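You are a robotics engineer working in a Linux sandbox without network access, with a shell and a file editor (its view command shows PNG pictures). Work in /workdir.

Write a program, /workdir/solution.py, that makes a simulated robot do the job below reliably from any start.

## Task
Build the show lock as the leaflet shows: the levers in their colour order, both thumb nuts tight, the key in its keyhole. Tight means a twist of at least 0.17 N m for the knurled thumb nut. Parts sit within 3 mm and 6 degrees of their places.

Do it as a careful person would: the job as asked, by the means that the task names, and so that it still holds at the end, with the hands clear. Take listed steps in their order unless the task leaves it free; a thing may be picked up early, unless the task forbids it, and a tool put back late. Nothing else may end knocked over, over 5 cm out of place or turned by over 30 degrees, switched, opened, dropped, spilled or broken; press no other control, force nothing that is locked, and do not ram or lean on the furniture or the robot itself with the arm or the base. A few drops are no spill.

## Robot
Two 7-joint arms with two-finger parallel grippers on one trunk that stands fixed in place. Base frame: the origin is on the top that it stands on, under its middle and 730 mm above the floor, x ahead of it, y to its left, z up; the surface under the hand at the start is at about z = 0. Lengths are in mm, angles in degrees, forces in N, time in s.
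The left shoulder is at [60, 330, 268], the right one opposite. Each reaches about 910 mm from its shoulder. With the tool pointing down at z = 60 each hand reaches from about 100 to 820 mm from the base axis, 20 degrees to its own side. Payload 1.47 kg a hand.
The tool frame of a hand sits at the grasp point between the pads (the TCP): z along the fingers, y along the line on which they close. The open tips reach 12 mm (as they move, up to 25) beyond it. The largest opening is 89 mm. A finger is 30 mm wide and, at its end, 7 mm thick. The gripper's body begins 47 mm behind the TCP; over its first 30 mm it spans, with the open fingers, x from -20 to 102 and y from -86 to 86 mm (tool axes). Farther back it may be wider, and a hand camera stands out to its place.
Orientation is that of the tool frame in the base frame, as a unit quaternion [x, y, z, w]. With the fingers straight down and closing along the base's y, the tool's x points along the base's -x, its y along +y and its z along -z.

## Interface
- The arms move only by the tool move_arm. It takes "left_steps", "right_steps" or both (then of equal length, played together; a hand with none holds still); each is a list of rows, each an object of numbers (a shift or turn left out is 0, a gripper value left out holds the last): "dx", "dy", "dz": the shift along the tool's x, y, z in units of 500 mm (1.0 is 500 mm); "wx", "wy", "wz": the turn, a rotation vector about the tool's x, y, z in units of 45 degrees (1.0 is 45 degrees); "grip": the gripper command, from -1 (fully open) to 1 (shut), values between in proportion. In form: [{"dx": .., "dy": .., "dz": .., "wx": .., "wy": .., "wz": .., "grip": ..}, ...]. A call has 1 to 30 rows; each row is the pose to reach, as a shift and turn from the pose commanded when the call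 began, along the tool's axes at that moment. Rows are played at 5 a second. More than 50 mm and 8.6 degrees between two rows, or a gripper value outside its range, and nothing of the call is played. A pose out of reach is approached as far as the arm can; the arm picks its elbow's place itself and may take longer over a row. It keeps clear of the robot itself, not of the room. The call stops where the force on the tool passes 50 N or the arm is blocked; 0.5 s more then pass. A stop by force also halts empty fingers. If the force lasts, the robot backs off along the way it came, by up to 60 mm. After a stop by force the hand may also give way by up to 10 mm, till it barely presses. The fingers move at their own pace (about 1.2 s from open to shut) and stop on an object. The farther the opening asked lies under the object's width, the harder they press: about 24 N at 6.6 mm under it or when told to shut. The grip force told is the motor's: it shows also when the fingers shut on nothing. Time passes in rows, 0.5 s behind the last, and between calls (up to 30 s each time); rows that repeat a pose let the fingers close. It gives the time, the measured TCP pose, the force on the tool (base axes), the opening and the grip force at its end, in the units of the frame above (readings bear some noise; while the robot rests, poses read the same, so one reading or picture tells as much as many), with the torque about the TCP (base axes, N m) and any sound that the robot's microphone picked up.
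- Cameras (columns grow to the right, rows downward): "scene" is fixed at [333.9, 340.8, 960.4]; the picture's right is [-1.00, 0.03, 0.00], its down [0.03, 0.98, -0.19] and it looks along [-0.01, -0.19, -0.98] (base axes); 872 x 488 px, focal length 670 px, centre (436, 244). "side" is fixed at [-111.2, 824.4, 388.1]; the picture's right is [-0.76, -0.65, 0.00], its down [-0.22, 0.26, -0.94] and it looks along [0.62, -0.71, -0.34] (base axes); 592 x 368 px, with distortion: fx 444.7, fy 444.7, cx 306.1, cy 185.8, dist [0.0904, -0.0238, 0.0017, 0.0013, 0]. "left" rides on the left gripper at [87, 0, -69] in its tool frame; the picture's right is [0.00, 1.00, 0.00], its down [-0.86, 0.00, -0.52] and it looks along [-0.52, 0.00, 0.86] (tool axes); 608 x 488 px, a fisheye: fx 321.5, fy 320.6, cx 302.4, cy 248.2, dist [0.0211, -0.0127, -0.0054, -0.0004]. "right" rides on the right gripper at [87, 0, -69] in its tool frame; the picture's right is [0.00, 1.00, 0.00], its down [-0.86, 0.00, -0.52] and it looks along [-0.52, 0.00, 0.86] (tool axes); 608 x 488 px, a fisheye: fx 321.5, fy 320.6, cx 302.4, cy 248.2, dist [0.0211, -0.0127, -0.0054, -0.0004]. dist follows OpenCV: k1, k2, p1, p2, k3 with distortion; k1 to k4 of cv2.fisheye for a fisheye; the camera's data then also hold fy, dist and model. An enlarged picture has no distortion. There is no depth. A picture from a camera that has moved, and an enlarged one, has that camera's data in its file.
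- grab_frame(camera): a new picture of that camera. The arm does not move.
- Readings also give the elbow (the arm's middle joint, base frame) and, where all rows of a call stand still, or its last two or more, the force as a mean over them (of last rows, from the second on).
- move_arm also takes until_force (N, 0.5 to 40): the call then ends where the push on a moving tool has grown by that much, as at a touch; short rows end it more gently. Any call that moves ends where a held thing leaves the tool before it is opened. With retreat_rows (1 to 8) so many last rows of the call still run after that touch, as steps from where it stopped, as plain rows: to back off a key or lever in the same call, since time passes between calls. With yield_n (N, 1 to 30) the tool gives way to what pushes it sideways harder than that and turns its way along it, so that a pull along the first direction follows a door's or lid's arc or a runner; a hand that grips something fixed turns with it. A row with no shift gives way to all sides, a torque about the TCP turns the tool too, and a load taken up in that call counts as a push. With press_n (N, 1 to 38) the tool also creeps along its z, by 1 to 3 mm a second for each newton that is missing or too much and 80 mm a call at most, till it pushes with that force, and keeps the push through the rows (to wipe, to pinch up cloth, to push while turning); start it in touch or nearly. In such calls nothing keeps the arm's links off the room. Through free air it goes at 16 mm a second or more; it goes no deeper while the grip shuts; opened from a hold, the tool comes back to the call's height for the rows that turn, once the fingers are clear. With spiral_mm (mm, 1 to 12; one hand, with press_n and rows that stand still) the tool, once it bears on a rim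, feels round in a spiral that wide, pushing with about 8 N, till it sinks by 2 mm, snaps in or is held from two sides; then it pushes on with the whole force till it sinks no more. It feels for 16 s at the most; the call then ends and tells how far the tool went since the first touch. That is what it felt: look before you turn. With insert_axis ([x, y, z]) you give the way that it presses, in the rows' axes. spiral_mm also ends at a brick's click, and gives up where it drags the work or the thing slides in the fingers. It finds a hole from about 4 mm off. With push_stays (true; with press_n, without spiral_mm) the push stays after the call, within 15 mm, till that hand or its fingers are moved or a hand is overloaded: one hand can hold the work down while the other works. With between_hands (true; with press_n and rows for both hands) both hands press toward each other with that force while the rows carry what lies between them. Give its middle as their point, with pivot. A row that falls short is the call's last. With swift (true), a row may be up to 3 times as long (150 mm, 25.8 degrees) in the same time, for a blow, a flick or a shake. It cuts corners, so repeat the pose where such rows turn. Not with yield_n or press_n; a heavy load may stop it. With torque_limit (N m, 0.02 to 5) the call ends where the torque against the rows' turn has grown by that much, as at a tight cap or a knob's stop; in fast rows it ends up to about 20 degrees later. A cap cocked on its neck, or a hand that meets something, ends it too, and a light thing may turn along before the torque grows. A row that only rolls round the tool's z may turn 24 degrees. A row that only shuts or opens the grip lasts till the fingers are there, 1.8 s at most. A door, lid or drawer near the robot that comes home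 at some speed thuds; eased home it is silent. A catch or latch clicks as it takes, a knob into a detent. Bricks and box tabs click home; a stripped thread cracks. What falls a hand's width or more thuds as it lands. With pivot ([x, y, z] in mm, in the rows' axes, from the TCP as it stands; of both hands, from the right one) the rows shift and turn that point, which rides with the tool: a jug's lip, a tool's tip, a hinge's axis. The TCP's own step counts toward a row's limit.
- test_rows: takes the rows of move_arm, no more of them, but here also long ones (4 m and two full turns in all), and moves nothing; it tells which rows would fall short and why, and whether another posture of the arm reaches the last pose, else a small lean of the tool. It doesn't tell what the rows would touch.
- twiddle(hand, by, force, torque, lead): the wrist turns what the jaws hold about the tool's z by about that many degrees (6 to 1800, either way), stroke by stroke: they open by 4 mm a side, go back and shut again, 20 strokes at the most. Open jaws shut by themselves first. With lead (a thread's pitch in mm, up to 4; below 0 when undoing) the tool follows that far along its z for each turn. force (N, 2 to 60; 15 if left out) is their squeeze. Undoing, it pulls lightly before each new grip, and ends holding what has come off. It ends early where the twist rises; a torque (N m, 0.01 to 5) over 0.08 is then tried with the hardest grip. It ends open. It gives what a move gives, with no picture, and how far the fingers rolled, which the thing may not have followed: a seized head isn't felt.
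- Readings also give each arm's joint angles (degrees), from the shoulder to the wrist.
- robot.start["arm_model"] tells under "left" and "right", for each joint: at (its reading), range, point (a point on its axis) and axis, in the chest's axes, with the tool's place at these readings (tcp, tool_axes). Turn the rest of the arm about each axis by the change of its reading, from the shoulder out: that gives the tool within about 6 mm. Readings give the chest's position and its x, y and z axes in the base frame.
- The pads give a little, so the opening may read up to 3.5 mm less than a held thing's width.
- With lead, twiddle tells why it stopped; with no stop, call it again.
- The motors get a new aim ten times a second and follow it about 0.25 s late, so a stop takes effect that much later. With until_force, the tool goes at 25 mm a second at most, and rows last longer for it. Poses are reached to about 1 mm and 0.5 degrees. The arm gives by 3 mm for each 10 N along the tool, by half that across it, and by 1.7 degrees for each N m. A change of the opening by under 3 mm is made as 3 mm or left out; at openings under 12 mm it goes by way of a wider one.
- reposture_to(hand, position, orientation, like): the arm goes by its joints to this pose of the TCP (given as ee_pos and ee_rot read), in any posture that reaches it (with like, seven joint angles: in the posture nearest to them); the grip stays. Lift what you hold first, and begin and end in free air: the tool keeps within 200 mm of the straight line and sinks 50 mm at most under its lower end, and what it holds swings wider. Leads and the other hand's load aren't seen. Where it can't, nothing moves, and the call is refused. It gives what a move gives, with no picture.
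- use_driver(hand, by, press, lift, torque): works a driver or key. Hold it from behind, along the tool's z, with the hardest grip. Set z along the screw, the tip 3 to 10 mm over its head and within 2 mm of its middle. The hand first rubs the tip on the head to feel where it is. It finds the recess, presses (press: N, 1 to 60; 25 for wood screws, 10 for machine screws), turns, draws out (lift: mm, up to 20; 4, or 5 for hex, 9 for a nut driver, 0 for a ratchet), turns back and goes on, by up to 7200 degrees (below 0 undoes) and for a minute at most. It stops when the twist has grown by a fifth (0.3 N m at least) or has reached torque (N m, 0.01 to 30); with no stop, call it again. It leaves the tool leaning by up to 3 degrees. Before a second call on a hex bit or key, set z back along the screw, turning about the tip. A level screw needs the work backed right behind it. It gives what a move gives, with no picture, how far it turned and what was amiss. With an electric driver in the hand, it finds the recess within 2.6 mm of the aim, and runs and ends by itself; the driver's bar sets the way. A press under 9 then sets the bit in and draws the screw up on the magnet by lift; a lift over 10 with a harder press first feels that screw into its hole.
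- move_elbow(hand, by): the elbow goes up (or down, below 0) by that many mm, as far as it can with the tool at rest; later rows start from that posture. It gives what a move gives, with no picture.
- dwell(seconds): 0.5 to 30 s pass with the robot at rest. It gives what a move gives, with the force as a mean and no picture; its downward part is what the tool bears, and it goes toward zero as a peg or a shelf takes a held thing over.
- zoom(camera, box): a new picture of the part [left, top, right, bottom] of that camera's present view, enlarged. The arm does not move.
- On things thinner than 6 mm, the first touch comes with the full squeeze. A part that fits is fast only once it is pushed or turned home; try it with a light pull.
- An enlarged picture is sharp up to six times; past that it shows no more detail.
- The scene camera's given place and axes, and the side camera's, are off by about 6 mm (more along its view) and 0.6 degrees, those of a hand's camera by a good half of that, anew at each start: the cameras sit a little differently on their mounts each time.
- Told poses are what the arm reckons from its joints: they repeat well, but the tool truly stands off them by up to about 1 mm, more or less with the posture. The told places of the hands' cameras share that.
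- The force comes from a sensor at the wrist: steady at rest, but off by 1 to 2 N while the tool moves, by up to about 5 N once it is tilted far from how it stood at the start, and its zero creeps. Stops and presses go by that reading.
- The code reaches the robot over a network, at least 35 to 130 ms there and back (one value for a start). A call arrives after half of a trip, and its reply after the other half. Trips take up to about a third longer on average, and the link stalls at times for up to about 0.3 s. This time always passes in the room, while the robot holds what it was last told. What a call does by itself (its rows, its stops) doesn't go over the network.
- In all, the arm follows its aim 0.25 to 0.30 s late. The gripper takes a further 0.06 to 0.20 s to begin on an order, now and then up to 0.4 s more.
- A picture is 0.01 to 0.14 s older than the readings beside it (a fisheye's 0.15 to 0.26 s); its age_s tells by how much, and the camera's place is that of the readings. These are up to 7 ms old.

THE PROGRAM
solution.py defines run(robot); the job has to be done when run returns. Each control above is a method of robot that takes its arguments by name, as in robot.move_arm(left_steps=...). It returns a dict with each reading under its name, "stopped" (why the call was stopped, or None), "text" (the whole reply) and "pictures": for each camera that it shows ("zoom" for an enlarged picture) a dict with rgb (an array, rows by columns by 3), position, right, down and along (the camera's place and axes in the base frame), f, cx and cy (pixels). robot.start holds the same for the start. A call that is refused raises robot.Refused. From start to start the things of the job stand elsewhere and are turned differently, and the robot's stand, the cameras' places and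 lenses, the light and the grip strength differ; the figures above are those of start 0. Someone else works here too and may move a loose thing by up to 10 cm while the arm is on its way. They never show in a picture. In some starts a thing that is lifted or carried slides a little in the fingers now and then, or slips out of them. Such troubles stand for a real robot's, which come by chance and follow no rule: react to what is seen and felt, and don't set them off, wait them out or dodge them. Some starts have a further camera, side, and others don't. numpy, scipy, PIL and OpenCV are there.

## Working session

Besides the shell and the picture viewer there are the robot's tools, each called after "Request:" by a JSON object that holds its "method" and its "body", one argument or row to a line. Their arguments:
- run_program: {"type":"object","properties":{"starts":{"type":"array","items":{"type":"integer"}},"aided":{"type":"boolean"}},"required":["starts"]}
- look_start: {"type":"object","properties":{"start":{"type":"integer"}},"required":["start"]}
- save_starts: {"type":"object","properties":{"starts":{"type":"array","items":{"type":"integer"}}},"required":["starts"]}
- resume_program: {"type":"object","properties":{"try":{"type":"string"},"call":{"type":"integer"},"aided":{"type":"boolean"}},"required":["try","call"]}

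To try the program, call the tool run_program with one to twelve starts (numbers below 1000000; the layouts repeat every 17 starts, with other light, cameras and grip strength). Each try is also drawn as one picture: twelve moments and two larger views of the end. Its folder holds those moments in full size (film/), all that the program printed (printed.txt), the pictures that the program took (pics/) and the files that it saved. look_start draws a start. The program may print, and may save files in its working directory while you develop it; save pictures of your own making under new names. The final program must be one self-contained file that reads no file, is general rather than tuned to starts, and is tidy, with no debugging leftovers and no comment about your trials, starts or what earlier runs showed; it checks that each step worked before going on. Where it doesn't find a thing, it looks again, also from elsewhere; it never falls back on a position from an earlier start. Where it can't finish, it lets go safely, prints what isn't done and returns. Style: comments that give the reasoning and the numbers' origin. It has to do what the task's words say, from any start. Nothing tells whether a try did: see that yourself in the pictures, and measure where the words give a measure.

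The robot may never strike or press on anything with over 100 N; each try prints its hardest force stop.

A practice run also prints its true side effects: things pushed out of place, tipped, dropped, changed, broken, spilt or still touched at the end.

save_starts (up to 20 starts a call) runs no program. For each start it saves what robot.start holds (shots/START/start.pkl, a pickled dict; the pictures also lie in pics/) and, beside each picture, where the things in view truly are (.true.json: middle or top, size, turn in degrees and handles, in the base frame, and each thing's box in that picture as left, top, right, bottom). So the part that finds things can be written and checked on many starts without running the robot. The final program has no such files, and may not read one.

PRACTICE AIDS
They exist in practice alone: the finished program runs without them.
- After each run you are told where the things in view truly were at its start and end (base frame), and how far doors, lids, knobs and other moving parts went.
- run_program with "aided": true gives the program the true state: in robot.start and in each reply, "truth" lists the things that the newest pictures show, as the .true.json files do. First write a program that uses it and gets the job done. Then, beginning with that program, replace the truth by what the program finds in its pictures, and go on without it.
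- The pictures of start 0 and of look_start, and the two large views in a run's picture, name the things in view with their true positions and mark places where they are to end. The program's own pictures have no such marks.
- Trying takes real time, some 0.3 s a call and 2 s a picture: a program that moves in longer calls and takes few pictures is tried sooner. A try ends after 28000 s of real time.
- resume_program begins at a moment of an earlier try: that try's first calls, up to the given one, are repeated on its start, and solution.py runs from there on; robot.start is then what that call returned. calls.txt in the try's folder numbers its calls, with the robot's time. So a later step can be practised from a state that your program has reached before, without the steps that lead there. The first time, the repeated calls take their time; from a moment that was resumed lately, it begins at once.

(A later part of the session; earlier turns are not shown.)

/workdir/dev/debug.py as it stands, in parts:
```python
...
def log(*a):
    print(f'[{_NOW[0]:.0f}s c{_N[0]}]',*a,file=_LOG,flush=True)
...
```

Request:
{"method": "run_program", "body": {
  "starts": [1,6,7,8,9,12,14,15,3,11,13,16],
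  "aided": true
}}

```text
start 1: the program ran to its end; ended at 326 s after 360 calls; force stops 0; side effects: none; picture: runs/018_start1/film.png
truly, at the start (base frame, mm): show lock case middle [277.0, 305.0, 31.0], turned 165.0 degrees; lock bolt middle [345.0, 472.0, 10.0], turned 1.0 degrees; red lock lever middle [473.0, 362.0, 20.0], turned -7.0 degrees; blue lock lever middle [461.0, 259.0, 20.0], turned -7.0 degrees; gold lock lever middle [449.0, 155.0, 20.0], turned -7.0 degrees; green lock lever middle [467.0, 310.0, 20.0], turned -7.0 degrees; purple lock lever middle [455.0, 207.0, 20.0], turned -7.0 degrees; pivot collar middle [175.0, 168.0, 21.0], turned -77.0 degrees; latch bar middle [233.0, 413.0, 10.0], turned 0.0 degrees; handle follower middle [109.0, 139.0, 16.0], turned -165.0 degrees; keyway sleeve middle [245.0, -12.0, 12.0], turned 129.0 degrees; clear lock cover middle [403.0, 64.0, 22.0], turned 84.0 degrees; show lock key middle [455.0, 454.0, 45.0], turned -82.0 degrees; knurled thumb nut middle [109.0, 411.0, 7.0], turned 8.0 degrees; knurled thumb nut middle [410.0, 528.0, 7.0], turned -134.0 degrees; key block middle [452.0, 453.0, 15.0], turned -82.0 degrees
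truly, at the end (base frame, mm): show lock case middle [277.0, 305.0, 31.0], turned 165.0 degrees; lock bolt middle [345.0, 472.0, 10.0], turned 1.0 degrees; red lock lever middle [473.0, 362.0, 20.0], turned -7.0 degrees; blue lock lever middle [461.0, 259.0, 20.0], turned -7.0 degrees; gold lock lever middle [449.0, 155.0, 20.0], turned -7.0 degrees; green lock lever middle [467.0, 310.0, 20.0], turned -7.0 degrees; purple lock lever middle [455.0, 207.0, 20.0], turned -7.0 degrees; pivot collar middle [175.0, 168.0, 21.0], turned -77.0 degrees; latch bar middle [233.0, 413.0, 10.0], turned 0.0 degrees; handle follower middle [109.0, 139.0, 16.0], turned -165.0 degrees; keyway sleeve middle [245.0, -12.0, 12.0], turned 129.0 degrees; clear lock cover middle [403.0, 64.0, 22.0], turned 84.0 degrees; show lock key middle [455.0, 454.0, 45.0], turned -82.0 degrees; knurled thumb nut middle [109.0, 411.0, 7.0], turned 8.0 degrees; knurled thumb nut middle [410.0, 528.0, 7.0], turned -134.0 degrees; swarf pan middle [369.0, -517.0, 9.0], turned -90.0 degrees
[150s c108] Another attempt is needed: the right camera could not be calibrated on the case.
[174s c144] Another attempt is needed: the right camera could not be calibrated on the case.
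[198s c180] Another attempt is needed: the right camera could not be calibrated on the case.
[223s c220] Another attempt is needed: the right camera could not be calibrated on the case.
[248s c260] Another attempt is needed: the right camera could not be calibrated on the case.
[274s c300] Another attempt is needed: the right camera could not be calibrated on the case.
[299s c340] Giving up: the right camera could not be calibrated on the case. Not done: latch bar, bolt, sleeve, follower, red lever, blue lever, gold lever, green lever, purple lever, collar, cover, nut, nut, key.
[326s c360] real 483 s, cpu 73

start 6: the program ran to its end; ended at 1240 s after 666 calls; force stops 0; side effects: none; picture: runs/018_start6/film.png
truly, at the start (base frame, mm): show lock case middle [318.0, 158.0, 31.0], turned -93.0 degrees; lock bolt middle [172.0, 254.0, 10.0], turned 13.0 degrees; red lock lever middle [478.0, 265.0, 20.0], turned 0.0 degrees; blue lock lever middle [478.0, 161.0, 20.0], turned 0.0 degrees; gold lock lever middle [478.0, 57.0, 20.0], turned 0.0 degrees; green lock lever middle [478.0, 213.0, 20.0], turned 0.0 degrees; purple lock lever middle [478.0, 109.0, 20.0], turned 0.0 degrees; pivot collar middle [173.0, 117.0, 21.0], turned -117.0 degrees; latch bar middle [199.0, 317.0, 10.0], turned -12.0 degrees; handle follower middle [135.0, 64.0, 16.0], turned 31.0 degrees; keyway sleeve middle [243.0, 35.0, 12.0], turned -38.0 degrees; clear lock cover middle [426.0, -65.0, 25.0], turned -168.0 degrees; show lock key middle [472.0, 392.0, 45.0], turned -86.0 degrees; knurled thumb nut middle [352.0, 340.0, 7.0], turned -103.0 degrees; knurled thumb nut middle [413.0, 359.0, 7.0], turned -90.0 degrees; key block middle [469.0, 392.0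, 15.0], turned -86.0 degrees
truly, at the end (base frame, mm): show lock case middle [318.0, 158.0, 31.0], turned -93.0 degrees; lock bolt middle [319.0, 136.0, 33.0], turned -93.0 degrees; red lock lever middle [320.0, 160.0, 28.0], turned -93.0 degrees; blue lock lever middle [320.0, 160.0, 30.0], turned -93.0 degrees; gold lock lever middle [320.0, 159.0, 34.0], turned -93.0 degrees; green lock lever middle [320.0, 159.0, 37.0], turned -93.0 degrees; purple lock lever middle [320.0, 160.0, 40.0], turned -93.0 degrees; pivot collar middle [321.0, 180.0, 44.0], turned -93.0 degrees; latch bar middle [349.0, 131.0, 33.0], turned -94.0 degrees; handle follower middle [346.0, 202.0, 39.0], turned 88.0 degrees; keyway sleeve middle [291.0, 158.0, 35.0], turned -92.0 degrees; clear lock cover middle [318.0, 158.0, 59.0], turned -93.0 degrees; show lock key middle [288.0, 157.0, 62.0], turned -93.0 degrees; knurled thumb nut middle [289.0, 210.0, 58.0], turned -158.0 degrees; knurled thumb nut middle [334.0, 107.0, 58.0], turned -139.0 degrees; uncut steel key middle [474.0, -492.0, 19.0], turned -90.0 degrees
[1229s c662] The lock is built.
[1240s c666] real 2853 s, cpu 49

start 7: the program ran to its end; ended at 420 s after 310 calls; force stops 0; side effects: none; picture: runs/018_start7/film.png
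truly, at the start (base frame, mm): show lock case middle [173.0, 157.0, 31.0], turned 99.0 degrees; lock bolt middle [208.0, 308.0, 10.0], turned 8.0 degrees; red lock lever middle [489.0, 260.0, 20.0], turned -1.0 degrees; blue lock lever middle [487.0, 156.0, 20.0], turned -1.0 degrees; gold lock lever middle [485.0, 52.0, 20.0], turned -1.0 degrees; green lock lever middle [488.0, 208.0, 20.0], turned -1.0 degrees; purple lock lever middle [486.0, 104.0, 20.0], turned -1.0 degrees; pivot collar middle [263.0, -2.0, 21.0], turned -101.0 degrees; latch bar middle [203.0, 416.0, 10.0], turned -53.0 degrees; handle follower middle [403.0, 297.0, 16.0], turned 124.0 degrees; keyway sleeve middle [206.0, -72.0, 12.0], turned 57.0 degrees; clear lock cover middle [379.0, 37.0, 27.0], turned 94.0 degrees; show lock key middle [436.0, 388.0, 45.0], turned -115.0 degrees; knurled thumb nut middle [411.0, 149.0, 7.0], turned 134.0 degrees; knurled thumb nut middle [369.0, 390.0, 7.0], turned -81.0 degrees; cover rest middle [350.0, -8.0, 9.0], turned -89.0 degrees
truly, at the end (base frame, mm): show lock case middle [173.0, 157.0, 31.0], turned 99.0 degrees; lock bolt middle [208.0, 308.0, 10.0], turned 8.0 degrees; red lock lever middle [489.0, 260.0, 20.0], turned -1.0 degrees; blue lock lever middle [487.0, 156.0, 20.0], turned -1.0 degrees; gold lock lever middle [485.0, 52.0, 20.0], turned -1.0 degrees; green lock lever middle [488.0, 208.0, 20.0], turned -1.0 degrees; purple lock lever middle [486.0, 104.0, 20.0], turned -1.0 degrees; pivot collar middle [263.0, -2.0, 21.0], turned -101.0 degrees; latch bar middle [320.0, 380.0, 10.0], turned -90.0 degrees; handle follower middle [403.0, 297.0, 16.0], turned 124.0 degrees; keyway sleeve middle [206.0, -72.0, 12.0],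 turned 57.0 degrees; clear lock cover middle [379.0, 37.0, 27.0], turned 94.0 degrees; show lock key middle [436.0, 388.0, 45.0], turned -115.0 degrees; knurled thumb nut middle [411.0, 149.0, 7.0], turned 134.0 degrees; knurled thumb nut middle [369.0, 390.0, 7.0], turned -81.0 degrees; uncut steel key middle [474.0, -492.0, 19.0], turned -90.0 degrees
[213s c138] Another attempt is needed: no arm can reach the place of the latch bar.
[242s c160] Another attempt is needed: no arm can reach the place of the latch bar.
[312s c209] Another attempt is needed: no arm can reach the place of the latch bar.
[338s c233] Another attempt is needed: no arm can reach the place of the latch bar.
[363s c257] Another attempt is needed: no arm can reach the place of the latch bar.
[388s c281] Another attempt is needed: no arm can reach the place of the latch bar.
[415s c305] Giving up: no arm can reach the place of the latch bar. Not done: latch bar, bolt, sleeve, follower, red lever, blue lever, gold lever, green lever, purple lever, collar, cover, nut, nut, key.
[420s c310] real 465 s, cpu 28

start 8: the program ran to its end; ended at 1418 s after 714 calls; force stops 0; side effects: none; picture: runs/018_start8/film.png
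truly, at the start (base frame, mm): show lock case middle [276.0, 131.0, 31.0], turned -90.0 degrees; lock bolt middle [233.0, 252.0, 10.0], turned -1.0 degrees; red lock lever middle [428.0, 215.0, 20.0], turned 0.0 degrees; blue lock lever middle [428.0, 111.0, 20.0], turned 0.0 degrees; gold lock lever middle [428.0, 7.0, 20.0], turned 0.0 degrees; green lock lever middle [428.0, 163.0, 20.0], turned 0.0 degrees; purple lock lever middle [428.0, 59.0, 20.0], turned 0.0 degrees; pivot collar middle [265.0, 2.0, 21.0], turned -93.0 degrees; latch bar middle [276.0, 338.0, 10.0], turned -53.0 degrees; handle follower middle [143.0, 2.0, 16.0], turned -38.0 degrees; keyway sleeve middle [128.0, 118.0, 12.0], turned 14.0 degrees; clear lock cover middle [197.0, -130.0, 21.0], turned 3.0 degrees; show lock key middle [378.0, 307.0, 45.0], turned -71.0 degrees; knurled thumb nut middle [533.0, 332.0, 7.0], turned 58.0 degrees; knurled thumb nut middle [125.0, 261.0, 7.0], turned 74.0 degrees; show lock leaflet middle [596.0, 72.0, 133.0], turned -88.0 degrees
truly, at the end (base frame, mm): show lock case middle [276.0, 131.0, 31.0], turned -90.0 degrees; lock bolt middle [278.0, 110.0, 33.0], turned -90.0 degrees; red lock lever middle [278.0, 132.0, 28.0], turned -90.0 degrees; blue lock lever middle [278.0, 132.0, 30.0], turned -90.0 degrees; gold lock lever middle [277.0, 133.0, 34.0], turned -91.0 degrees; green lock lever middle [277.0, 133.0, 37.0], turned -91.0 degrees; purple lock lever middle [277.0, 132.0, 40.0], turned -91.0 degrees; pivot collar middle [277.0, 153.0, 44.0], turned -37.0 degrees; latch bar middle [309.0, 107.0, 33.0], turned -91.0 degrees; handle follower middle [302.0, 177.0, 39.0], turned 90.0 degrees; keyway sleeve middle [249.0, 130.0,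 35.0], turned -88.0 degrees; clear lock cover middle [275.0, 132.0, 59.0], turned -90.0 degrees; show lock key middle [246.0, 129.0, 62.0], turned -90.0 degrees; knurled thumb nut middle [295.0, 81.0, 58.0], turned -94.0 degrees; knurled thumb nut middle [244.0, 181.0, 58.0], turned -76.0 degrees; carriage leaflet middle [593.0, -439.0, 133.0], turned -90.0 degrees
[258s c167] Another attempt is needed: the fingers do not hold the sleeve as they should.
[407s c239] Another attempt is needed: no arm can get at the sleeve.
[763s c489] Another attempt is needed: the part has slipped out of the fingers.
[1406s c709] The lock is built.
[1418s c714] real 3020 s, cpu 102

start 9: the program ran to its end; ended at 1305 s after 716 calls; force stops 0; side effects: none; picture: runs/018_start9/film.png
truly, at the start (base frame, mm): show lock case middle [284.0, 137.0, 31.0], turned -90.0 degrees; lock bolt middle [91.0, 189.0, 10.0], turned 39.0 degrees; red lock lever middle [431.0, 173.0, 20.0], turned 1.0 degrees; blue lock lever middle [433.0, 69.0, 20.0], turned 1.0 degrees; gold lock lever middle [434.0, -35.0, 20.0], turned 1.0 degrees; green lock lever middle [432.0, 121.0, 20.0], turned 1.0 degrees; purple lock lever middle [433.0, 17.0, 20.0], turned 1.0 degrees; pivot collar middle [110.0, 47.0, 21.0], turned -122.0 degrees; latch bar middle [160.0, 300.0, 10.0], turned -115.0 degrees; handle follower middle [162.0, 96.0, 16.0], turned 61.0 degrees; keyway sleeve middle [419.0, -185.0, 12.0], turned -173.0 degrees; clear lock cover middle [284.0, -97.0, 27.0], turned -80.0 degrees; show lock key middle [307.0, 340.0, 45.0], turned -52.0 degrees; knurled thumb nut middle [422.0, 273.0, 7.0], turned 28.0 degrees; knurled thumb nut middle [222.0, 262.0, 7.0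], turned -143.0 degrees; show lock leaflet middle [601.0, 124.0, 133.0], turned -91.0 degrees
truly, at the end (base frame, mm): show lock case middle [284.0, 137.0, 31.0], turned -90.0 degrees; lock bolt middle [286.0, 116.0, 33.0], turned -89.0 degrees; red lock lever middle [286.0, 138.0, 28.0], turned -90.0 degrees; blue lock lever middle [286.0, 139.0, 31.0], turned -89.0 degrees; gold lock lever middle [286.0, 139.0, 34.0], turned -91.0 degrees; green lock lever middle [286.0, 139.0, 37.0], turned -90.0 degrees; purple lock lever middle [286.0, 139.0, 40.0], turned -90.0 degrees; pivot collar middle [286.0, 159.0, 44.0], turned -107.0 degrees; latch bar middle [318.0, 112.0, 33.0], turned -91.0 degrees; handle follower middle [309.0, 182.0, 39.0], turned 90.0 degrees; keyway sleeve middle [257.0, 135.0, 35.0], turned -92.0 degrees; clear lock cover middle [283.0, 137.0, 59.0], turned -90.0 degrees; show lock key middle [258.0, 135.0, 62.0], turned -90.0 degrees; knurled thumb nut middle [304.0, 87.0, 58.0], turned -36.0 degrees; knurled thumb nut middle [252.0, 187.0, 58.0], turned -170.0 degrees; carriage leaflet middle [593.0, -439.0, 133.0], turned -90.0 degrees
[1294s c711] The lock is built.
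[1305s c716] real 2839 s, cpu 56

start 12: the program ran to its end; ended at 1612 s after 1000 calls; force stops 0; side effects: cc ball tipped; cc ball was pushed out of place; picture: runs/018_start12/film.png
truly, at the start (base frame, mm): show lock case middle [277.0, 167.0, 31.0], turned 175.0 degrees; lock bolt middle [192.0, 314.0, 10.0], turned 3.0 degrees; red lock lever middle [478.0, 265.0, 20.0], turned 0.0 degrees; blue lock lever middle [478.0, 161.0, 20.0], turned 0.0 degrees; gold lock lever middle [478.0, 57.0, 20.0], turned 0.0 degrees; green lock lever middle [478.0, 213.0, 20.0], turned 0.0 degrees; purple lock lever middle [478.0, 109.0, 20.0], turned 0.0 degrees; pivot collar middle [286.0, 28.0, 21.0], turned -96.0 degrees; latch bar middle [185.0, 376.0, 10.0], turned -2.0 degrees; handle follower middle [71.0, 127.0, 16.0], turned 96.0 degrees; keyway sleeve middle [249.0, -22.0, 12.0], turned 60.0 degrees; clear lock cover middle [348.0, -73.0, 30.0], turned -177.0 degrees; show lock key middle [343.0, 334.0, 45.0], turned -76.0 degrees; knurled thumb nut middle [333.0, 274.0, 7.0], turned 15.0 degrees; knurled thumb nut middle [338.0, 426.0, 7.0], turned 176.0 degrees; show lock leaflet middle [638.0, 107.0, 133.0], turned -90.0 degrees
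truly, at the end (base frame, mm): show lock case middle [277.0, 167.0, 31.0], turned 176.0 degrees; lock bolt middle [255.0, 167.0, 33.0], turned 176.0 degrees; red lock lever middle [278.0, 165.0, 28.0], turned 175.0 degrees; blue lock lever middle [278.0, 166.0, 30.0], turned 174.0 degrees; gold lock lever middle [278.0, 165.0, 34.0], turned 174.0 degrees; green lock lever middle [278.0, 165.0, 37.0], turned 175.0 degrees; purple lock lever middle [277.0, 165.0, 40.0], turned 174.0 degrees; pivot collar middle [299.0, 164.0, 44.0], turned -79.0 degrees; latch bar middle [249.0, 136.0, 33.0], turned 174.0 degrees; handle follower middle [319.0, 138.0, 39.0], turned -4.0 degrees; keyway sleeve middle [277.0, 194.0, 35.0], turned 178.0 degrees; clear lock cover middle [277.0, 168.0, 59.0], turned 176.0 degrees; show lock key middle [278.0, 197.0, 62.0], turned 175.0 degrees; knurled thumb nut middle [329.0, 195.0, 58.0], turned 70.0 degrees; knurled thumb nut middle [225.0, 151.0, 58.0], turned 83.0 degrees; uncut steel key middle [474.0, -492.0, 19.0], turned -90.0 degrees
[414s c342] Another attempt is needed: the bolt is not in the fingers as it should be.
[540s c425] Another attempt is needed: the part has slipped out of the fingers.
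[590s c454] Another attempt is needed: the part has slipped out of the fingers.
[653s c485] Another attempt is needed: the right arm was stopped: stopped in row 3 (right hand): the arm was blocked (hand on something outside); the commanded pose is now the measured one.
[663s c509] Another attempt is needed: the right arm was stopped: stopped in row 14 (right hand): the arm was blocked (hand on something outside); the commanded pose is now the measured one.
[677s c546] Another attempt is needed: the right arm was stopped: stopped in row 4 (right hand): the arm was blocked (hand on something outside); the commanded pose is now the measured one.
[1600s c996] The lock is built.
[1612s c1000] real 3134 s, cpu 62

start 14: the program ran to its end; ended at 1340 s after 911 calls; force stops 0; side effects: none; picture: runs/018_start14/film.png
truly, at the start (base frame, mm): show lock case middle [349.0, 191.0, 31.0], turned -91.0 degrees; lock bolt middle [175.0, 236.0, 10.0], turned -14.0 degrees; red lock lever middle [474.0, 277.0, 20.0], turned 0.0 degrees; blue lock lever middle [473.0, 173.0, 20.0], turned 0.0 degrees; gold lock lever middle [472.0, 69.0, 20.0], turned 0.0 degrees; green lock lever middle [473.0, 225.0, 20.0], turned 0.0 degrees; purple lock lever middle [473.0, 121.0, 20.0], turned 0.0 degrees; pivot collar middle [309.0, 66.0, 21.0], turned -89.0 degrees; latch bar middle [226.0, 334.0, 10.0], turned -34.0 degrees; handle follower middle [161.0, 129.0, 16.0], turned -175.0 degrees; keyway sleeve middle [482.0, -10.0, 12.0], turned -59.0 degrees; clear lock cover middle [337.0, -79.0, 26.0], turned 176.0 degrees; show lock key middle [367.0, 378.0, 45.0], turned -77.0 degrees; knurled thumb nut middle [137.0, 380.0, 7.0], turned -56.0 degrees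; knurled thumb nut middle [526.0, 349.0, 7.0], turned 168.0 degrees; show lock leaflet middle [638.0, 74.0, 133.0], turned -91.0 degrees
truly, at the end (base frame, mm): show lock case middle [349.0, 191.0, 31.0], turned -91.0 degrees; lock bolt middle [350.0, 169.0, 33.0], turned -91.0 degrees; red lock lever middle [351.0, 192.0, 28.0], turned -91.0 degrees; blue lock lever middle [351.0, 192.0, 30.0], turned -91.0 degrees; gold lock lever middle [351.0, 192.0, 34.0], turned -91.0 degrees; green lock lever middle [351.0, 192.0, 37.0], turned -91.0 degrees; purple lock lever middle [351.0, 192.0, 40.0], turned -90.0 degrees; pivot collar middle [351.0, 213.0, 44.0], turned -82.0 degrees; latch bar middle [382.0, 166.0, 33.0], turned -92.0 degrees; handle follower middle [376.0, 236.0, 39.0], turned -90.0 degrees; keyway sleeve middle [322.0, 189.0, 35.0], turned -90.0 degrees; clear lock cover middle [349.0, 191.0, 59.0], turned -91.0 degrees; show lock key middle [319.0, 189.0, 62.0], turned -91.0 degrees; knurled thumb nut middle [318.0, 241.0, 58.0], turned -136.0 degrees; knurled thumb nut middle [367.0, 141.0, 58.0], turned 125.0 degrees; uncut steel key middle [474.0, -492.0, 19.0], turned -90.0 degrees
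[739s c711] Another attempt is needed: no arm can get at the nut.
[795s c751] Another attempt is needed: the left arm has fallen short of its goal.
[840s c775] Another attempt is needed: the fingers do not hold the nut as they should.
[1330s c907] The lock is built.
[1340s c911] real 2849 s, cpu 50

start 15: the program ran to its end; ended at 1473 s after 749 calls; force stops 0; side effects: none; picture: runs/018_start15/film.png
truly, at the start (base frame, mm): show lock case middle [264.0, 111.0, 31.0], turned -90.0 degrees; lock bolt middle [355.0, 50.0, 10.0], turned 88.0 degrees; red lock lever middle [428.0, 215.0, 20.0], turned 0.0 degrees; blue lock lever middle [428.0, 111.0, 20.0], turned 0.0 degrees; gold lock lever middle [428.0, 7.0, 20.0], turned 0.0 degrees; green lock lever middle [428.0, 163.0, 20.0], turned 0.0 degrees; purple lock lever middle [428.0, 59.0, 20.0], turned 0.0 degrees; pivot collar middle [90.0, 72.0, 21.0], turned -96.0 degrees; latch bar middle [355.0, 318.0, 10.0], turned -112.0 degrees; handle follower middle [401.0, -110.0, 16.0], turned -88.0 degrees; keyway sleeve middle [433.0, -50.0, 12.0], turned -67.0 degrees; clear lock cover middle [302.0, -116.0, 28.0], turned -83.0 degrees; show lock key middle [427.0, 302.0, 45.0], turned -90.0 degrees; knurled thumb nut middle [238.0, 389.0, 7.0], turned 91.0 degrees; knurled thumb nut middle [155.0, 156.0, 7.0], turned 87.0 degrees; key block middle [424.0, 302.0, 15.0], turned -90.0 degrees
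truly, at the end (base frame, mm): show lock case middle [263.0, 111.0, 31.0], turned -89.0 degrees; lock bolt middle [265.0, 89.0, 33.0], turned -89.0 degrees; red lock lever middle [265.0, 112.0, 28.0], turned -89.0 degrees; blue lock lever middle [265.0, 112.0, 30.0], turned -89.0 degrees; gold lock lever middle [266.0, 112.0, 34.0], turned -89.0 degrees; green lock lever middle [265.0, 112.0, 37.0], turned -89.0 degrees; purple lock lever middle [266.0, 112.0, 40.0], turned -89.0 degrees; pivot collar middle [265.0, 133.0, 44.0], turned -61.0 degrees; latch bar middle [297.0, 86.0, 33.0], turned -90.0 degrees; handle follower middle [289.0, 156.0, 39.0], turned -90.0 degrees; keyway sleeve middle [236.0, 109.0, 35.0], turned -90.0 degrees; clear lock cover middle [264.0, 110.0, 59.0], turned -89.0 degrees; show lock key middle [236.0, 109.0, 62.0], turned -89.0 degrees; knurled thumb nut middle [283.0, 61.0, 58.0], turned -21.0 degrees; knurled thumb nut middle [231.0, 160.0, 58.0], turned 85.0 degrees; carriage leaflet middle [593.0, -439.0, 133.0], turned -90.0 degrees
[301s c190] Another attempt is needed: the fingers do not hold the sleeve as they should.
[784s c522] Another attempt is needed: the right camera could not be calibrated on the case.
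[1145s c666] Another attempt is needed: the nut does not go in.
[1460s c744] The lock is built.
[1473s c749] real 3369 s, cpu 75

start 3: the program ran to its end; ended at 1251 s after 662 calls; force stops 0; side effects: none; picture: runs/018_start3/film.png
truly, at the start (base frame, mm): show lock case middle [220.0, 153.0, 31.0], turned -7.0 degrees; lock bolt middle [212.0, 304.0, 10.0], turned -3.0 degrees; red lock lever middle [478.0, 265.0, 20.0], turned 0.0 degrees; blue lock lever middle [478.0, 161.0, 20.0], turned 0.0 degrees; gold lock lever middle [478.0, 57.0, 20.0], turned 0.0 degrees; green lock lever middle [478.0, 213.0, 20.0], turned 0.0 degrees; purple lock lever middle [478.0, 109.0, 20.0], turned 0.0 degrees; pivot collar middle [250.0, 21.0, 21.0], turned -88.0 degrees; latch bar middle [328.0, 395.0, 10.0], turned 69.0 degrees; handle follower middle [236.0, -110.0, 16.0], turned -118.0 degrees; keyway sleeve middle [209.0, 48.0, 12.0], turned 95.0 degrees; clear lock cover middle [358.0, -59.0, 30.0], turned -88.0 degrees; show lock key middle [480.0, 363.0, 45.0], turned -109.0 degrees; knurled thumb nut middle [386.0, 425.0, 7.0], turned -146.0 degrees; knurled thumb nut middle [381.0, 178.0, 7.0], turned 17.0 degrees; key block middle [477.0, 364.0, 15.0], turned -109.0 degrees
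truly, at the end (base frame, mm): show lock case middle [220.0, 153.0, 31.0], turned -8.0 degrees; lock bolt middle [242.0, 152.0, 33.0], turned -8.0 degrees; red lock lever middle [219.0, 154.0, 28.0], turned -9.0 degrees; blue lock lever middle [219.0, 155.0, 30.0], turned -9.0 degrees; gold lock lever middle [219.0, 154.0, 34.0], turned -9.0 degrees; green lock lever middle [220.0, 155.0, 37.0], turned -9.0 degrees; purple lock lever middle [219.0, 154.0, 40.0], turned -10.0 degrees; pivot collar middle [199.0, 158.0, 44.0], turned -82.0 degrees; latch bar middle [250.0, 183.0, 33.0], turned -9.0 degrees; handle follower middle [179.0, 185.0, 39.0], turned -7.0 degrees; keyway sleeve middle [219.0, 126.0, 35.0], turned -7.0 degrees; clear lock cover middle [221.0, 153.0, 59.0], turned -8.0 degrees; show lock key middle [219.0, 125.0, 62.0], turned -8.0 degrees; knurled thumb nut middle [272.0, 166.0, 58.0], turned 146.0 degrees; knurled thumb nut middle [166.0, 128.0, 58.0], turned -51.0 degrees; uncut steel key middle [474.0, -492.0, 19.0], turned -90.0 degrees
[236s c151] Another attempt is needed: the right camera could not be calibrated on the case.
[1172s c606] Another attempt is needed: the key is not to be seen in its place.
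[1237s c657] The lock is built.
[1251s c662] real 2866 s, cpu 55

start 11: the program ran to its end; ended at 1163 s after 632 calls; force stops 0; side effects: none; picture: runs/018_start11/film.png
truly, at the start (base frame, mm): show lock case middle [355.0, 130.0, 31.0], turned 90.0 degrees; lock bolt middle [203.0, -6.0, 10.0], turned 99.0 degrees; red lock lever middle [478.0, 215.0, 20.0], turned 0.0 degrees; blue lock lever middle [478.0, 111.0, 20.0], turned 0.0 degrees; gold lock lever middle [478.0, 7.0, 20.0], turned 0.0 degrees; green lock lever middle [478.0, 163.0, 20.0], turned 0.0 degrees; purple lock lever middle [478.0, 59.0, 20.0], turned 0.0 degrees; pivot collar middle [139.0, 90.0, 21.0], turned -122.0 degrees; latch bar middle [293.0, 307.0, 10.0], turned 69.0 degrees; handle follower middle [265.0, -164.0, 16.0], turned 115.0 degrees; keyway sleeve middle [275.0, -42.0, 12.0], turned -8.0 degrees; clear lock cover middle [413.0, -75.0, 30.0], turned 50.0 degrees; show lock key middle [437.0, 320.0, 45.0], turned -119.0 degrees; knurled thumb nut middle [193.0, 110.0, 7.0], turned -60.0 degrees; knurled thumb nut middle [362.0, 257.0, 7.0], turned -20.0 degrees; key block middle [434.0, 321.0, 15.0], turned -119.0 degrees
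truly, at the end (base frame, mm): show lock case middle [355.0, 131.0, 31.0], turned 90.0 degrees; lock bolt middle [353.0, 153.0, 33.0], turned 90.0 degrees; red lock lever middle [353.0, 130.0, 28.0], turned 90.0 degrees; blue lock lever middle [353.0, 130.0, 30.0], turned 88.0 degrees; gold lock lever middle [353.0, 129.0, 34.0], turned 90.0 degrees; green lock lever middle [353.0, 130.0, 37.0], turned 90.0 degrees; purple lock lever middle [353.0, 130.0, 40.0], turned 90.0 degrees; pivot collar middle [353.0, 109.0, 44.0], turned -64.0 degrees; latch bar middle [322.0, 156.0, 33.0], turned 89.0 degrees; handle follower middle [329.0, 87.0, 39.0], turned 90.0 degrees; keyway sleeve middle [382.0, 133.0, 35.0], turned 90.0 degrees; clear lock cover middle [355.0, 131.0, 59.0], turned 90.0 degrees; show lock key middle [383.0, 133.0, 62.0], turned 90.0 degrees; knurled thumb nut middle [335.0, 181.0, 58.0], turned -100.0 degrees; knurled thumb nut middle [387.0, 81.0, 58.0], turned -55.0 degrees; brass pattern key middle [474.0, -478.0, 19.0], turned -90.0 degrees
[234s c168] Another attempt is needed: the fingers do not hold the sleeve as they should.
[694s c514] Another attempt is needed: the nut has slid too far in the fingers.
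[1153s c628] The lock is built.
[1163s c632] real 2803 s, cpu 49

start 13: the program ran to its end; ended at 1288 s after 651 calls; force stops 0; side effects: none; picture: runs/018_start13/film.png
truly, at the start (base frame, mm): show lock case middle [242.0, 117.0, 31.0], turned -179.0 degrees; lock bolt middle [296.0, 230.0, 10.0], turned -171.0 degrees; red lock lever middle [487.0, 219.0, 20.0], turned 0.0 degrees; blue lock lever middle [487.0, 115.0, 20.0], turned 0.0 degrees; gold lock lever middle [487.0, 11.0, 20.0], turned 0.0 degrees; green lock lever middle [487.0, 167.0, 20.0], turned 0.0 degrees; purple lock lever middle [487.0, 63.0, 20.0], turned 0.0 degrees; pivot collar middle [235.0, -60.0, 21.0], turned -120.0 degrees; latch bar middle [327.0, 316.0, 10.0], turned 164.0 degrees; handle follower middle [118.0, 70.0, 16.0], turned 101.0 degrees; keyway sleeve middle [172.0, -55.0, 12.0], turned -73.0 degrees; clear lock cover middle [376.0, -79.0, 30.0], turned 87.0 degrees; show lock key middle [488.0, 298.0, 45.0], turned -113.0 degrees; knurled thumb nut middle [416.0, 364.0, 7.0], turned 52.0 degrees; knurled thumb nut middle [412.0, 163.0, 7.0], turned 20.0 degrees; show lock leaflet middle [646.0, 75.0, 133.0], turned -90.0 degrees
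truly, at the end (base frame, mm): show lock case middle [241.0, 117.0, 31.0], turned -179.0 degrees; lock bolt middle [220.0, 116.0, 33.0], turned -179.0 degrees; red lock lever middle [242.0, 115.0, 28.0], turned -179.0 degrees; blue lock lever middle [242.0, 116.0, 30.0], turned -179.0 degrees; gold lock lever middle [242.0, 115.0, 34.0], turned -180.0 degrees; green lock lever middle [243.0, 115.0, 37.0], turned -179.0 degrees; purple lock lever middle [242.0, 116.0, 40.0], turned 180.0 degrees; pivot collar middle [263.0, 116.0, 44.0], turned -101.0 degrees; latch bar middle [218.0, 84.0, 33.0], turned 180.0 degrees; handle follower middle [286.0, 92.0, 39.0], turned 0.0 degrees; keyway sleeve middle [239.0, 144.0, 35.0], turned -180.0 degrees; clear lock cover middle [241.0, 117.0, 59.0], turned -179.0 degrees; show lock key middle [239.0, 144.0, 62.0], turned -180.0 degrees; knurled thumb nut middle [191.0, 97.0, 58.0], turned -35.0 degrees; knurled thumb nut middle [291.0, 150.0, 58.0], turned -37.0 degrees; brass pattern key middle [474.0, -478.0, 19.0], turned -90.0 degrees
[231s c160] Another attempt is needed: the part has slipped out of the fingers.
[1275s c646] The lock is built.
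[1288s c651] real 3001 s, cpu 44

start 16: the program ran to its end; ended at 1431 s after 765 calls; force stops 0; side effects: none; picture: runs/018_start16/film.png
truly, at the start (base frame, mm): show lock case middle [347.0, 174.0, 31.0], turned -91.0 degrees; lock bolt middle [221.0, 138.0, 10.0], turned 108.0 degrees; red lock lever middle [467.0, 273.0, 20.0], turned 0.0 degrees; blue lock lever middle [467.0, 169.0, 20.0], turned 0.0 degrees; gold lock lever middle [468.0, 65.0, 20.0], turned 0.0 degrees; green lock lever middle [467.0, 221.0, 20.0], turned 0.0 degrees; purple lock lever middle [467.0, 117.0, 20.0], turned 0.0 degrees; pivot collar middle [192.0, 31.0, 21.0], turned -65.0 degrees; latch bar middle [280.0, 390.0, 10.0], turned -133.0 degrees; handle follower middle [291.0, -22.0, 16.0], turned 21.0 degrees; keyway sleeve middle [119.0, 49.0, 12.0], turned 33.0 degrees; clear lock cover middle [420.0, -43.0, 26.0], turned 129.0 degrees; show lock key middle [474.0, 363.0, 45.0], turned -109.0 degrees; knurled thumb nut middle [559.0, 375.0, 7.0], turned 145.0 degrees; knurled thumb nut middle [301.0, 318.0, 7.0], turned 103.0 degrees; key block middle [472.0, 364.0, 15.0], turned -109.0 degrees
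truly, at the end (base frame, mm): show lock case middle [347.0, 174.0, 31.0], turned -91.0 degrees; lock bolt middle [349.0, 152.0, 33.0], turned -91.0 degrees; red lock lever middle [350.0, 176.0, 28.0], turned -90.0 degrees; blue lock lever middle [350.0, 175.0, 30.0], turned -90.0 degrees; gold lock lever middle [349.0, 176.0, 34.0], turned -90.0 degrees; green lock lever middle [349.0, 176.0, 37.0], turned -90.0 degrees; purple lock lever middle [350.0, 176.0, 40.0], turned -89.0 degrees; pivot collar middle [350.0, 196.0, 44.0], turned -34.0 degrees; latch bar middle [380.0, 150.0, 33.0], turned -92.0 degrees; handle follower middle [374.0, 219.0, 39.0], turned 90.0 degrees; keyway sleeve middle [320.0, 173.0, 35.0], turned -88.0 degrees; clear lock cover middle [347.0, 175.0, 59.0], turned -91.0 degrees; show lock key middle [320.0, 173.0, 62.0], turned -91.0 degrees; knurled thumb nut middle [366.0, 124.0, 58.0], turned 22.0 degrees; knurled thumb nut middle [316.0, 225.0, 58.0], turned 61.0 degrees; uncut steel key middle [474.0, -492.0, 19.0], turned -90.0 degrees
[295s c207] Another attempt is needed: the bolt does not go in.
[389s c256] Another attempt is needed: the fingers do not hold the bolt as they should.
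[624s c415] Another attempt is needed: the red lever has slid too far in the fingers.
[1421s c761] The lock is built.
[1431s c765] real 2922 s, cpu 72
```

```bash
cd /workdir
cat > dev/l.sh <<'EOF'
#!/bin/bash
# l.sh RUN from to [all]: log lines between sim times
f=/workdir/runs/$1/log.txt
awk -v a=$2 -v b=$3 '{t=substr($1,2)+0} t>=a&&t<=b' $f | if [ -n "$4" ]; then cat; else grep -v "^[^]]*\] *\(  \|travel\|feel\|settle\)"; fi | cut -c1-${W:-210}
EOF
chmod +x dev/l.sh; dev/l.sh 018_start12 540 700 all | grep -v "fit \|settle\|test:" | tail -50; dev/l.sh 018_start1 100 152 all | tail -32
```

```text
[540s c425]    move_arm {} | heard: thud stopped in row 4 (right hand): the held thing left the tool; the commanded pose is now the measured one [130.8, 121.8, 165.8] F [0.4, -0.1, 0.1] M [0.01, 0.04, -0.02] ga
[540s c425] travel TROUBLE the part has slipped out of the fingers
[540s c425] PRINT Another attempt is needed: the part has slipped out of the fingers.
[542s c427] recover done
[548s c429] travel right [ 81. 456. 199.  54.] J [ 27. -10.  46. 132.  33.  50. -82.] elbow [  31. -302.  563.]
[549s c432] fallen? follower [ 86. 155.  19.] True 0.85 (80.7,137.6,10.7 y166.7 l92.1)
[557s c434] travel right [ 88. 489. 112.  43.] J [ 36.  16.  52. 126. -14.  41. -34.] elbow [ 128. -230.  540.]
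[558s c436] confirm follower True (80.7,137.8,9.4 y166.7 l90.2)
[558s c436] find follower (80.7,137.8,9.4 y166.7 l90.2)
[565s c438] travel right [ 55. 401. 331.  42.] J [ 14. -19.  34. 116.  11.  80. -52.] elbow [  -1. -315.  559.]
[567s c439]    reposture_to {'hand': 'right', 'position': [289.53057454041846, -2.2391822844032845, 330.0], 'like': [55.0, -20.0, 0.0, 120.0, 0.0, 75.0, -42.6057869208384], 'orientation': [0.6586514620165611, 0
[569s c442] plan === follower (80.7,137.8,9.4 y166.7 l90.2) right cost 9.8 gap 23.6 pick [ 87. 501.  31. -10.   0.  15.   0.] RELAY w13.6
[576s c444] travel right [ 87. 483. 143. -10.] J [ 62.   1.  26. 136.  -7.  29.  17.] elbow [  64. -273.  560.]
[582s c449] feel left 0.16 off [-0.73  0.01  0.17 -0.11 -0.01  0.12] F [0.1, 0.4, -0.4]
[586s c453] look_at_held follower change [-0.37 -0.2  -0.03  0.05 -0.01 -0.12] gap 14.0
[590s c454]    move_arm {} | stopped in row 12 (right hand): the held thing left the tool; the commanded pose is now the measured one [84.7, 155.3, 126.1] F [0.4, 0.1, -0.5] M [0.01, 0.07, -0.01] gap 0.0
[590s c454] install TROUBLE the part has slipped out of the fingers
[590s c454] PRINT Another attempt is needed: the part has slipped out of the fingers.
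[595s c457] recover done
[600s c459] travel right [ 88. 469. 199. -14.] J [ 62. -11.  26. 139.  -1.  31.  16.] elbow [  35. -326.  565.]
[601s c462] fallen? follower [118. 158.  19.] True 0.86 (106.1,165.7,11.2 y35.9 l99.2)
[609s c464] travel right [ 83. 496. 111. -14.] J [ 58.  12.  26. 125. -10.  39.  22.] elbow [  98. -225.  544.]
[611s c466] confirm follower True (106.1,165.7,12.0 y35.9 l99.2)
[611s c466] find follower (106.1,165.7,12.0 y35.9 l99.2)
[614s c469] plan === follower (106.1,165.7,12.0 y35.9 l99.2) right cost 6.0 gap 23.6 pick [  81.  476.   26. -122.    0.   -0.    0.] RELAY w13.6
[625s c472] travel right [  81.  476.  141. -123.] J [ 60.   8.  22. 123.  -4.  49. 126.] elbow [  88. -244.  552.]
[631s c477] feel left -0.01 off [ 0.35  0.24 -0.01 -0.25  0.09  0.13] F [0.0, 0.3, 0.1]
[634s c480] look_at_held follower change [ 0.37 -0.08 -0.01  0.09  0.19 -0.27] gap 14.0
[638s c482] free_place (162.7,95.5,2.2 y-96.8 l19.3)(160.0,100.0,0.0 y-95.2 l0.0)
[653s c485]    move_arm {} | the right wrist leant on something, up to 54 N hardest press of base, trunk or arm so far: 52 N stops so far: 1 stopped in row 3 (right hand): the arm was blocked (hand on something
[653s c485] travel TROUBLE the right arm was stopped: stopped in row 3 (right hand): the arm was blocked (hand on something outside); the commanded pose is now the measured one
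[653s c485] PRINT Another attempt is needed: the right arm was stopped: stopped in row 3 (right hand): the arm was blocked (hand on something outside); the commanded pose is now the measured one.
[657s c508] free_place (162.7,115.5,2.2 y-96.8 l19.3)(160.0,120.0,0.0 y-95.2 l0.0)
[663s c509]    move_arm {} | the right wrist leant on something, up to 55 N hardest press of base, trunk or arm so far: 53 N stops so far: 2 stopped in row 14 (right hand): the arm was blocked (hand on somethin
[663s c509] travel TROUBLE the right arm was stopped: stopped in row 14 (right hand): the arm was blocked (hand on something outside); the commanded pose is now the measured one
[663s c509] PRINT Another attempt is needed: the right arm was stopped: stopped in row 14 (right hand): the arm was blocked (hand on something outside); the commanded pose is now the measured one.
[667s c544] free_place (162.7,135.5,2.2 y-96.8 l19.3)(160.0,140.0,0.0 y-95.2 l0.0)
[676s c545] travel right [ 71. 426. 105.  52.] J [ 154.  -82. -122.  125. -148.  -28.   38.] elbow [ 344. -417.  280.]
[677s c546]    move_arm {} | the right wrist leant on something, up to 45 N hardest press of base, trunk or arm so far: 53 N stops so far: 3 stopped in row 4 (right hand): the arm was blocked (hand on something
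[677s c546] recover TROUBLE the right arm was stopped: stopped in row 4 (right hand): the arm was blocked (hand on something outside); the commanded pose is now the measured one
[677s c546] PRINT Another attempt is needed: the right arm was stopped: stopped in row 4 (right hand): the arm was blocked (hand on something outside); the commanded pose is now the measured one.
[681s c589] free_place (162.7,95.5,2.2 y-96.8 l19.3)(160.0,100.0,0.0 y-95.2 l0.0)
[690s c590] travel right [ 69. 387. 101.  52.] J [ 148.  -80. -125.  129. -150.  -31.   36.] elbow [ 333. -447.  291.]
[694s c592]    move_arm {'until_force': 4.0} | the right forearm leant on something, up to 32 N hardest press of base, trunk or arm so far: 54 N stops so far: 4 stopped in row 4 (right hand): the arm was blocke
[694s c592] feel left 36.89 off [-36.13  -3.61   6.6    0.49  -0.43   0.9 ] F [-1.1, -0.8, -2.9]
[698s c594] recover done
[112s c73] travel left [-50. 546. 278.  93.] J [ 39.  19.  28.  88. -35.  86. 115.] elbow [155. 223. 529.]
[116s c77] travel left [-65. 433. 278. 138.] J [ 47.  11.  30.  96. -20.  98. 152.] elbow [110. 237. 546.]
[127s c82] travel left [ 55. 400. 330.  90.] J [-16. -19. -33. 116. -10.  80.  99.] elbow [  1. 343. 559.]
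[130s c83]    reposture_to {'hand': 'left', 'position': [289.53057454041846, 657.6608177155967, 330.0], 'like': [-165.0, -20.0, 110.0, 120.0, 0.0, 75.0, 90.0], 'orientation': [0.30070579950427334, 0.95371695074
[130s c84]   test: right hand would fall short: row 25, 26, 27, 28, 29, 30 (row 25: the arm would meet the other arm; short by 12
[130s c85]   test: right hand would fall short: row 24, 25, 26, 27, 28, 29, 30 (row 24: the arm would meet the other arm; short b
[130s c86]   test: right hand would fall short: row 21, 22, 23, 24, 25, 26, 27, 28, 29, 30 (row 21: the arm is stretched; short b
[130s c87]   test: right hand would fall short: row 22, 23, 24, 25, 26, 27, 28, 29, 30 (row 22: the arm would meet the other arm;
[130s c88]   test: right hand would fall short: row 25, 26, 27, 28, 29, 30 (row 25: the arm would meet the other arm; short by 7.
[130s c89]   test: right hand would fall short: row 26, 27, 28, 29, 30 (row 26: the arm would meet the other arm; short by 11.0 m
[142s c92] travel right [ 70. 710. 177.  72.] J [ 46.  53.  32.  58.   2.  68. -78.] elbow [ 224. -124.  407.]
[143s c94]   fit CASE 0.95 (280.1,305.5,-2.0 y164.9 l0.1)
[143s c95]   test: right hand would fall short: row 14, 15, 16, 17, 18, 19, 20, 21, 22 (row 14: the arm would meet the other arm;
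[143s c96]   test: right hand would fall short: row 14, 15, 16, 17, 18, 19, 20, 21, 22, 23, 24, 25, 26, 27, 28 (row 14: the arm w
[149s c98] travel right [ 65. 615. 177.   1.] J [ 58.  16.   7. 118.  -3.  19.   2.] elbow [ 122. -217.  536.]
[150s c100]   fit CASE 0.99 (277.6,302.3,-2.1 y164.9 l0.2)
[150s c101]   test: right hand would fall short: row 5, 6, 7, 8, 9, 10, 11, 12, 13, 14, 15, 16, 17, 18, 19, 20 (row 5: the arm wou
[150s c102]   test: right hand would fall short: row 4, 5, 6, 7, 8, 9, 10, 11, 12, 13, 14, 15, 16, 17, 18, 19, 20, 21 (row 4: the 
[150s c103]   test: right hand would fall short: row 5, 6, 7, 8, 9, 10, 11, 12, 13, 14, 15, 16, 17, 18, 19 (row 5: the arm would m
[150s c104]   test: right hand would fall short: row 4, 5, 6, 7, 8, 9, 10, 11, 12, 13, 14, 15, 16, 17, 18, 19, 20, 21 (row 4: the 
[150s c105]   test: right hand would fall short: row 6, 7, 8, 9, 10, 11, 12, 13, 14, 15, 16, 17, 18, 19, 20, 21, 22, 23, 24, 25, 2
[150s c106]   test: right hand would fall short: row 6, 7, 8, 9, 10, 11, 12, 13, 14, 15, 16, 17, 18, 19, 20, 21, 22, 23, 24, 25, 2
[150s c107]   test: right hand would fall short: row 6, 7, 8, 9, 10, 11, 12, 13, 14, 15, 16, 17, 18, 19, 20, 21, 22, 23, 24, 25, 2
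[150s c108]   test: right hand would fall short: row 6, 7, 8, 9, 10, 11, 12, 13, 14, 15, 16, 17, 18, 19, 20, 21, 22, 23, 24, 25, 2
[150s c108] calibrate TROUBLE the right camera could not be calibrated on the case
[150s c108] PRINT Another attempt is needed: the right camera could not be calibrated on the case.
[152s c110]   test: right hand would fall short: row 2, 3, 4, 5, 6, 7, 8, 9, 10, 11 (row 2: the arm would meet the other arm; shor
[152s c111]   test: right hand would fall short: row 2, 3, 4, 5, 6, 7, 8, 9, 10, 11, 12, 13, 14 (row 2: the arm would meet the oth
[152s c112]   test: right hand would fall short: row 4, 5, 6, 7, 8, 9 (row 4: the arm would meet the other arm; short by 26.0 mm a
[152s c113]   test: right hand would fall short: row 3, 4, 5, 6, 7, 8, 9, 10, 11, 12, 13, 14, 15, 16, 17, 18, 19, 20, 21 (row 3: t
[152s c114]   test: right hand would fall short: row 6, 7, 8, 9, 10, 11, 12, 13, 14, 15 (row 6: the arm would meet the other arm; 
[152s c115]   test: right hand would fall short: row 4, 5, 6, 7, 8, 9, 10, 11, 12, 13, 14, 15, 16, 17, 18, 19, 20, 21 (row 4: the 
```

```bash
cd /workdir && ls runs/018_start1/film | head -20; grep "reposture" runs/018_start1/log.txt | head -3 | cut -c1-700; grep -h "left \[ 55" runs/018_start*/log.txt | cut -c1-150 | sort -k6 | awk '{$1="";$2="";print}' | sort | uniq -c | sort -rn | head -20; sed -n 1,3p runs/018_start1/calls.txt; grep -n "other arm" runs/018_start*/log.txt | cut -d: -f1 | uniq -c
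```

```text
00_0s.png
01_21s.png
02_40s.png
03_57s.png
04_81s.png
05_100s.png
06_137s.png
07_167s.png
08_197s.png
09_237s.png
10_280s.png
11_326s.png
[9s c4]    reposture_to {'hand': 'right', 'position': [422.62311481465997, -499.04730469627975, 330.0], 'like': [-25.0, -20.0, 0.0, 120.0, 0.0, 75.0, -90.0], 'orientation': [0.8433914458128856, 0.537299608346824, -5.164283172715043e-17, 3.290011227725323e-17]} |  [423.1, -498.5, 329.9] F [0.1, 0.6, 0.1] M [-0.06, -0.01, 0.01] gap 88.8
[22s c12]    reposture_to {'hand': 'left', 'position': [386.71689702887244, 99.08572461792022, 330.0], 'like': [35.25985800418669, -20.0, 0.0, 120.0, 0.0, 75.0, 90.0], 'orientation': [0.8880556537895582, 0.45973596310534626, -5.4377725693904626e-17, 2.81507087834944e-17]} |  [386.6, 99.2, 329.9] F [0.0, 0.2, 0.0] M [-0.03, 0.0, 0.01] gap 88.8
[60s c35]    reposture_to {'hand': 'left', 'position': [458.95086025864975, 360.29837076370734, 330.0], 'like': [-4.344082689531676, -20.0, 0.0, 120.0, 0.0, 75.0, -90.0], 'orientation': [0.7333982297869515, -0.6797992619482356, -4.490768973044624e-17, -4.1625699510381993e-17]} |  [459.2, 360.2, 329.3] F [0.0, 0.2, 0.2] M [-0.03, 0.0, 0.0] gap 88.8
      2   travel left [ 55. 400. 330. 90.] J [-141. -46. 58. 113. 38. 94. 56.] elbow [235. 244. 493.]
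      2   travel left [ 55. 400. 330. 90.] J [-141. -45. 59. 113. 37. 94. 56.] elbow [235. 246. 494.]
      1   travel left [ 55. 401. 331. 45.] J [-53. -15. -2. 116. -1. 79. 45.] elbow [ 43. 309. 564.]
      1   travel left [ 55. 401. 331. 2.] J [-156. 39. 122. 114. -32. 89. 30.] elbow [-69. 437. 514.]
      1   travel left [ 55. 401. 330. 90.] J [-14. -19. -35. 116. -11. 80. 100.] elbow [ 0. 346. 559.]
      1   travel left [ 55. 401. 330. 90.] J [-14. -19. -34. 116. -11. 80. 100.] elbow [ -0. 346. 559.]
      1   travel left [ 55. 401. 330. 90.] J [-13. -19. -35. 115. -11. 81. 100.] elbow [ -0. 347. 559.]
      1   travel left [ 55. 401. 330. 5.] J [ 5. -25. -48. 115. -19. 83. 22.] elbow [-30. 377. 548.]
      1   travel left [ 55. 401. 330. -48.] J [ 24. -37. -58. 114. -31. 89. -20.] elbow [-64. 432. 519.]
      1   travel left [ 55. 401. 329. 28.] J [-32. -16. -20. 116. -6. 79. 33.] elbow [ 20. 327. 563.]
      1   travel left [ 55. 401. 329. 10.] J [-34. -16. -18. 116. -5. 80. 14.] elbow [ 24. 325. 563.]
      1   travel left [ 55. 400. 331. 90.] J [-21. -18. -29. 116. -9. 80. 98.] elbow [ 8. 337. 561.]
      1   travel left [ 55. 400. 331. 34.] J [-31. -17. -21. 116. -6. 80. 39.] elbow [ 19. 327. 563.]
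      1   travel left [ 55. 400. 331. -3.] J [-160. 35. 124. 114. -28. 87. 23.] elbow [-61. 421. 525.]
      1   travel left [ 55. 400. 330. 90.] J [-65. -16. 9. 116. 2. 80. 88.] elbow [ 55. 301. 564.]
      1   travel left [ 55. 400. 330. 90.] J [-55. -16. 0. 116. 0. 79. 90.] elbow [ 44. 306. 564.]
      1   travel left [ 55. 400. 330. 90.] J [-55. -15. 0. 116. 0. 79. 90.] elbow [ 45. 307. 564.]
      1   travel left [ 55. 400. 330. 90.] J [-16. -19. -33. 116. -10. 80. 99.] elbow [ 1. 343. 559.]
      1   travel left [ 55. 400. 330. 90.] J [-141. -45. 59. 113. 38. 94. 56.] elbow [235. 245. 493.]
      1   travel left [ 55. 400. 330. 90.] J [-141. -45. 59. 113. 37. 94. 56.] elbow [235. 245. 493.]
1 0.2 s test_rows
2 6.8 s move_arm
3 8.1 s move_arm
     51 runs/018_start1/log.txt
      6 runs/018_start12/log.txt
     27 runs/018_start14/log.txt
      3 runs/018_start7/log.txt
      2 runs/018_start9/log.txt
```

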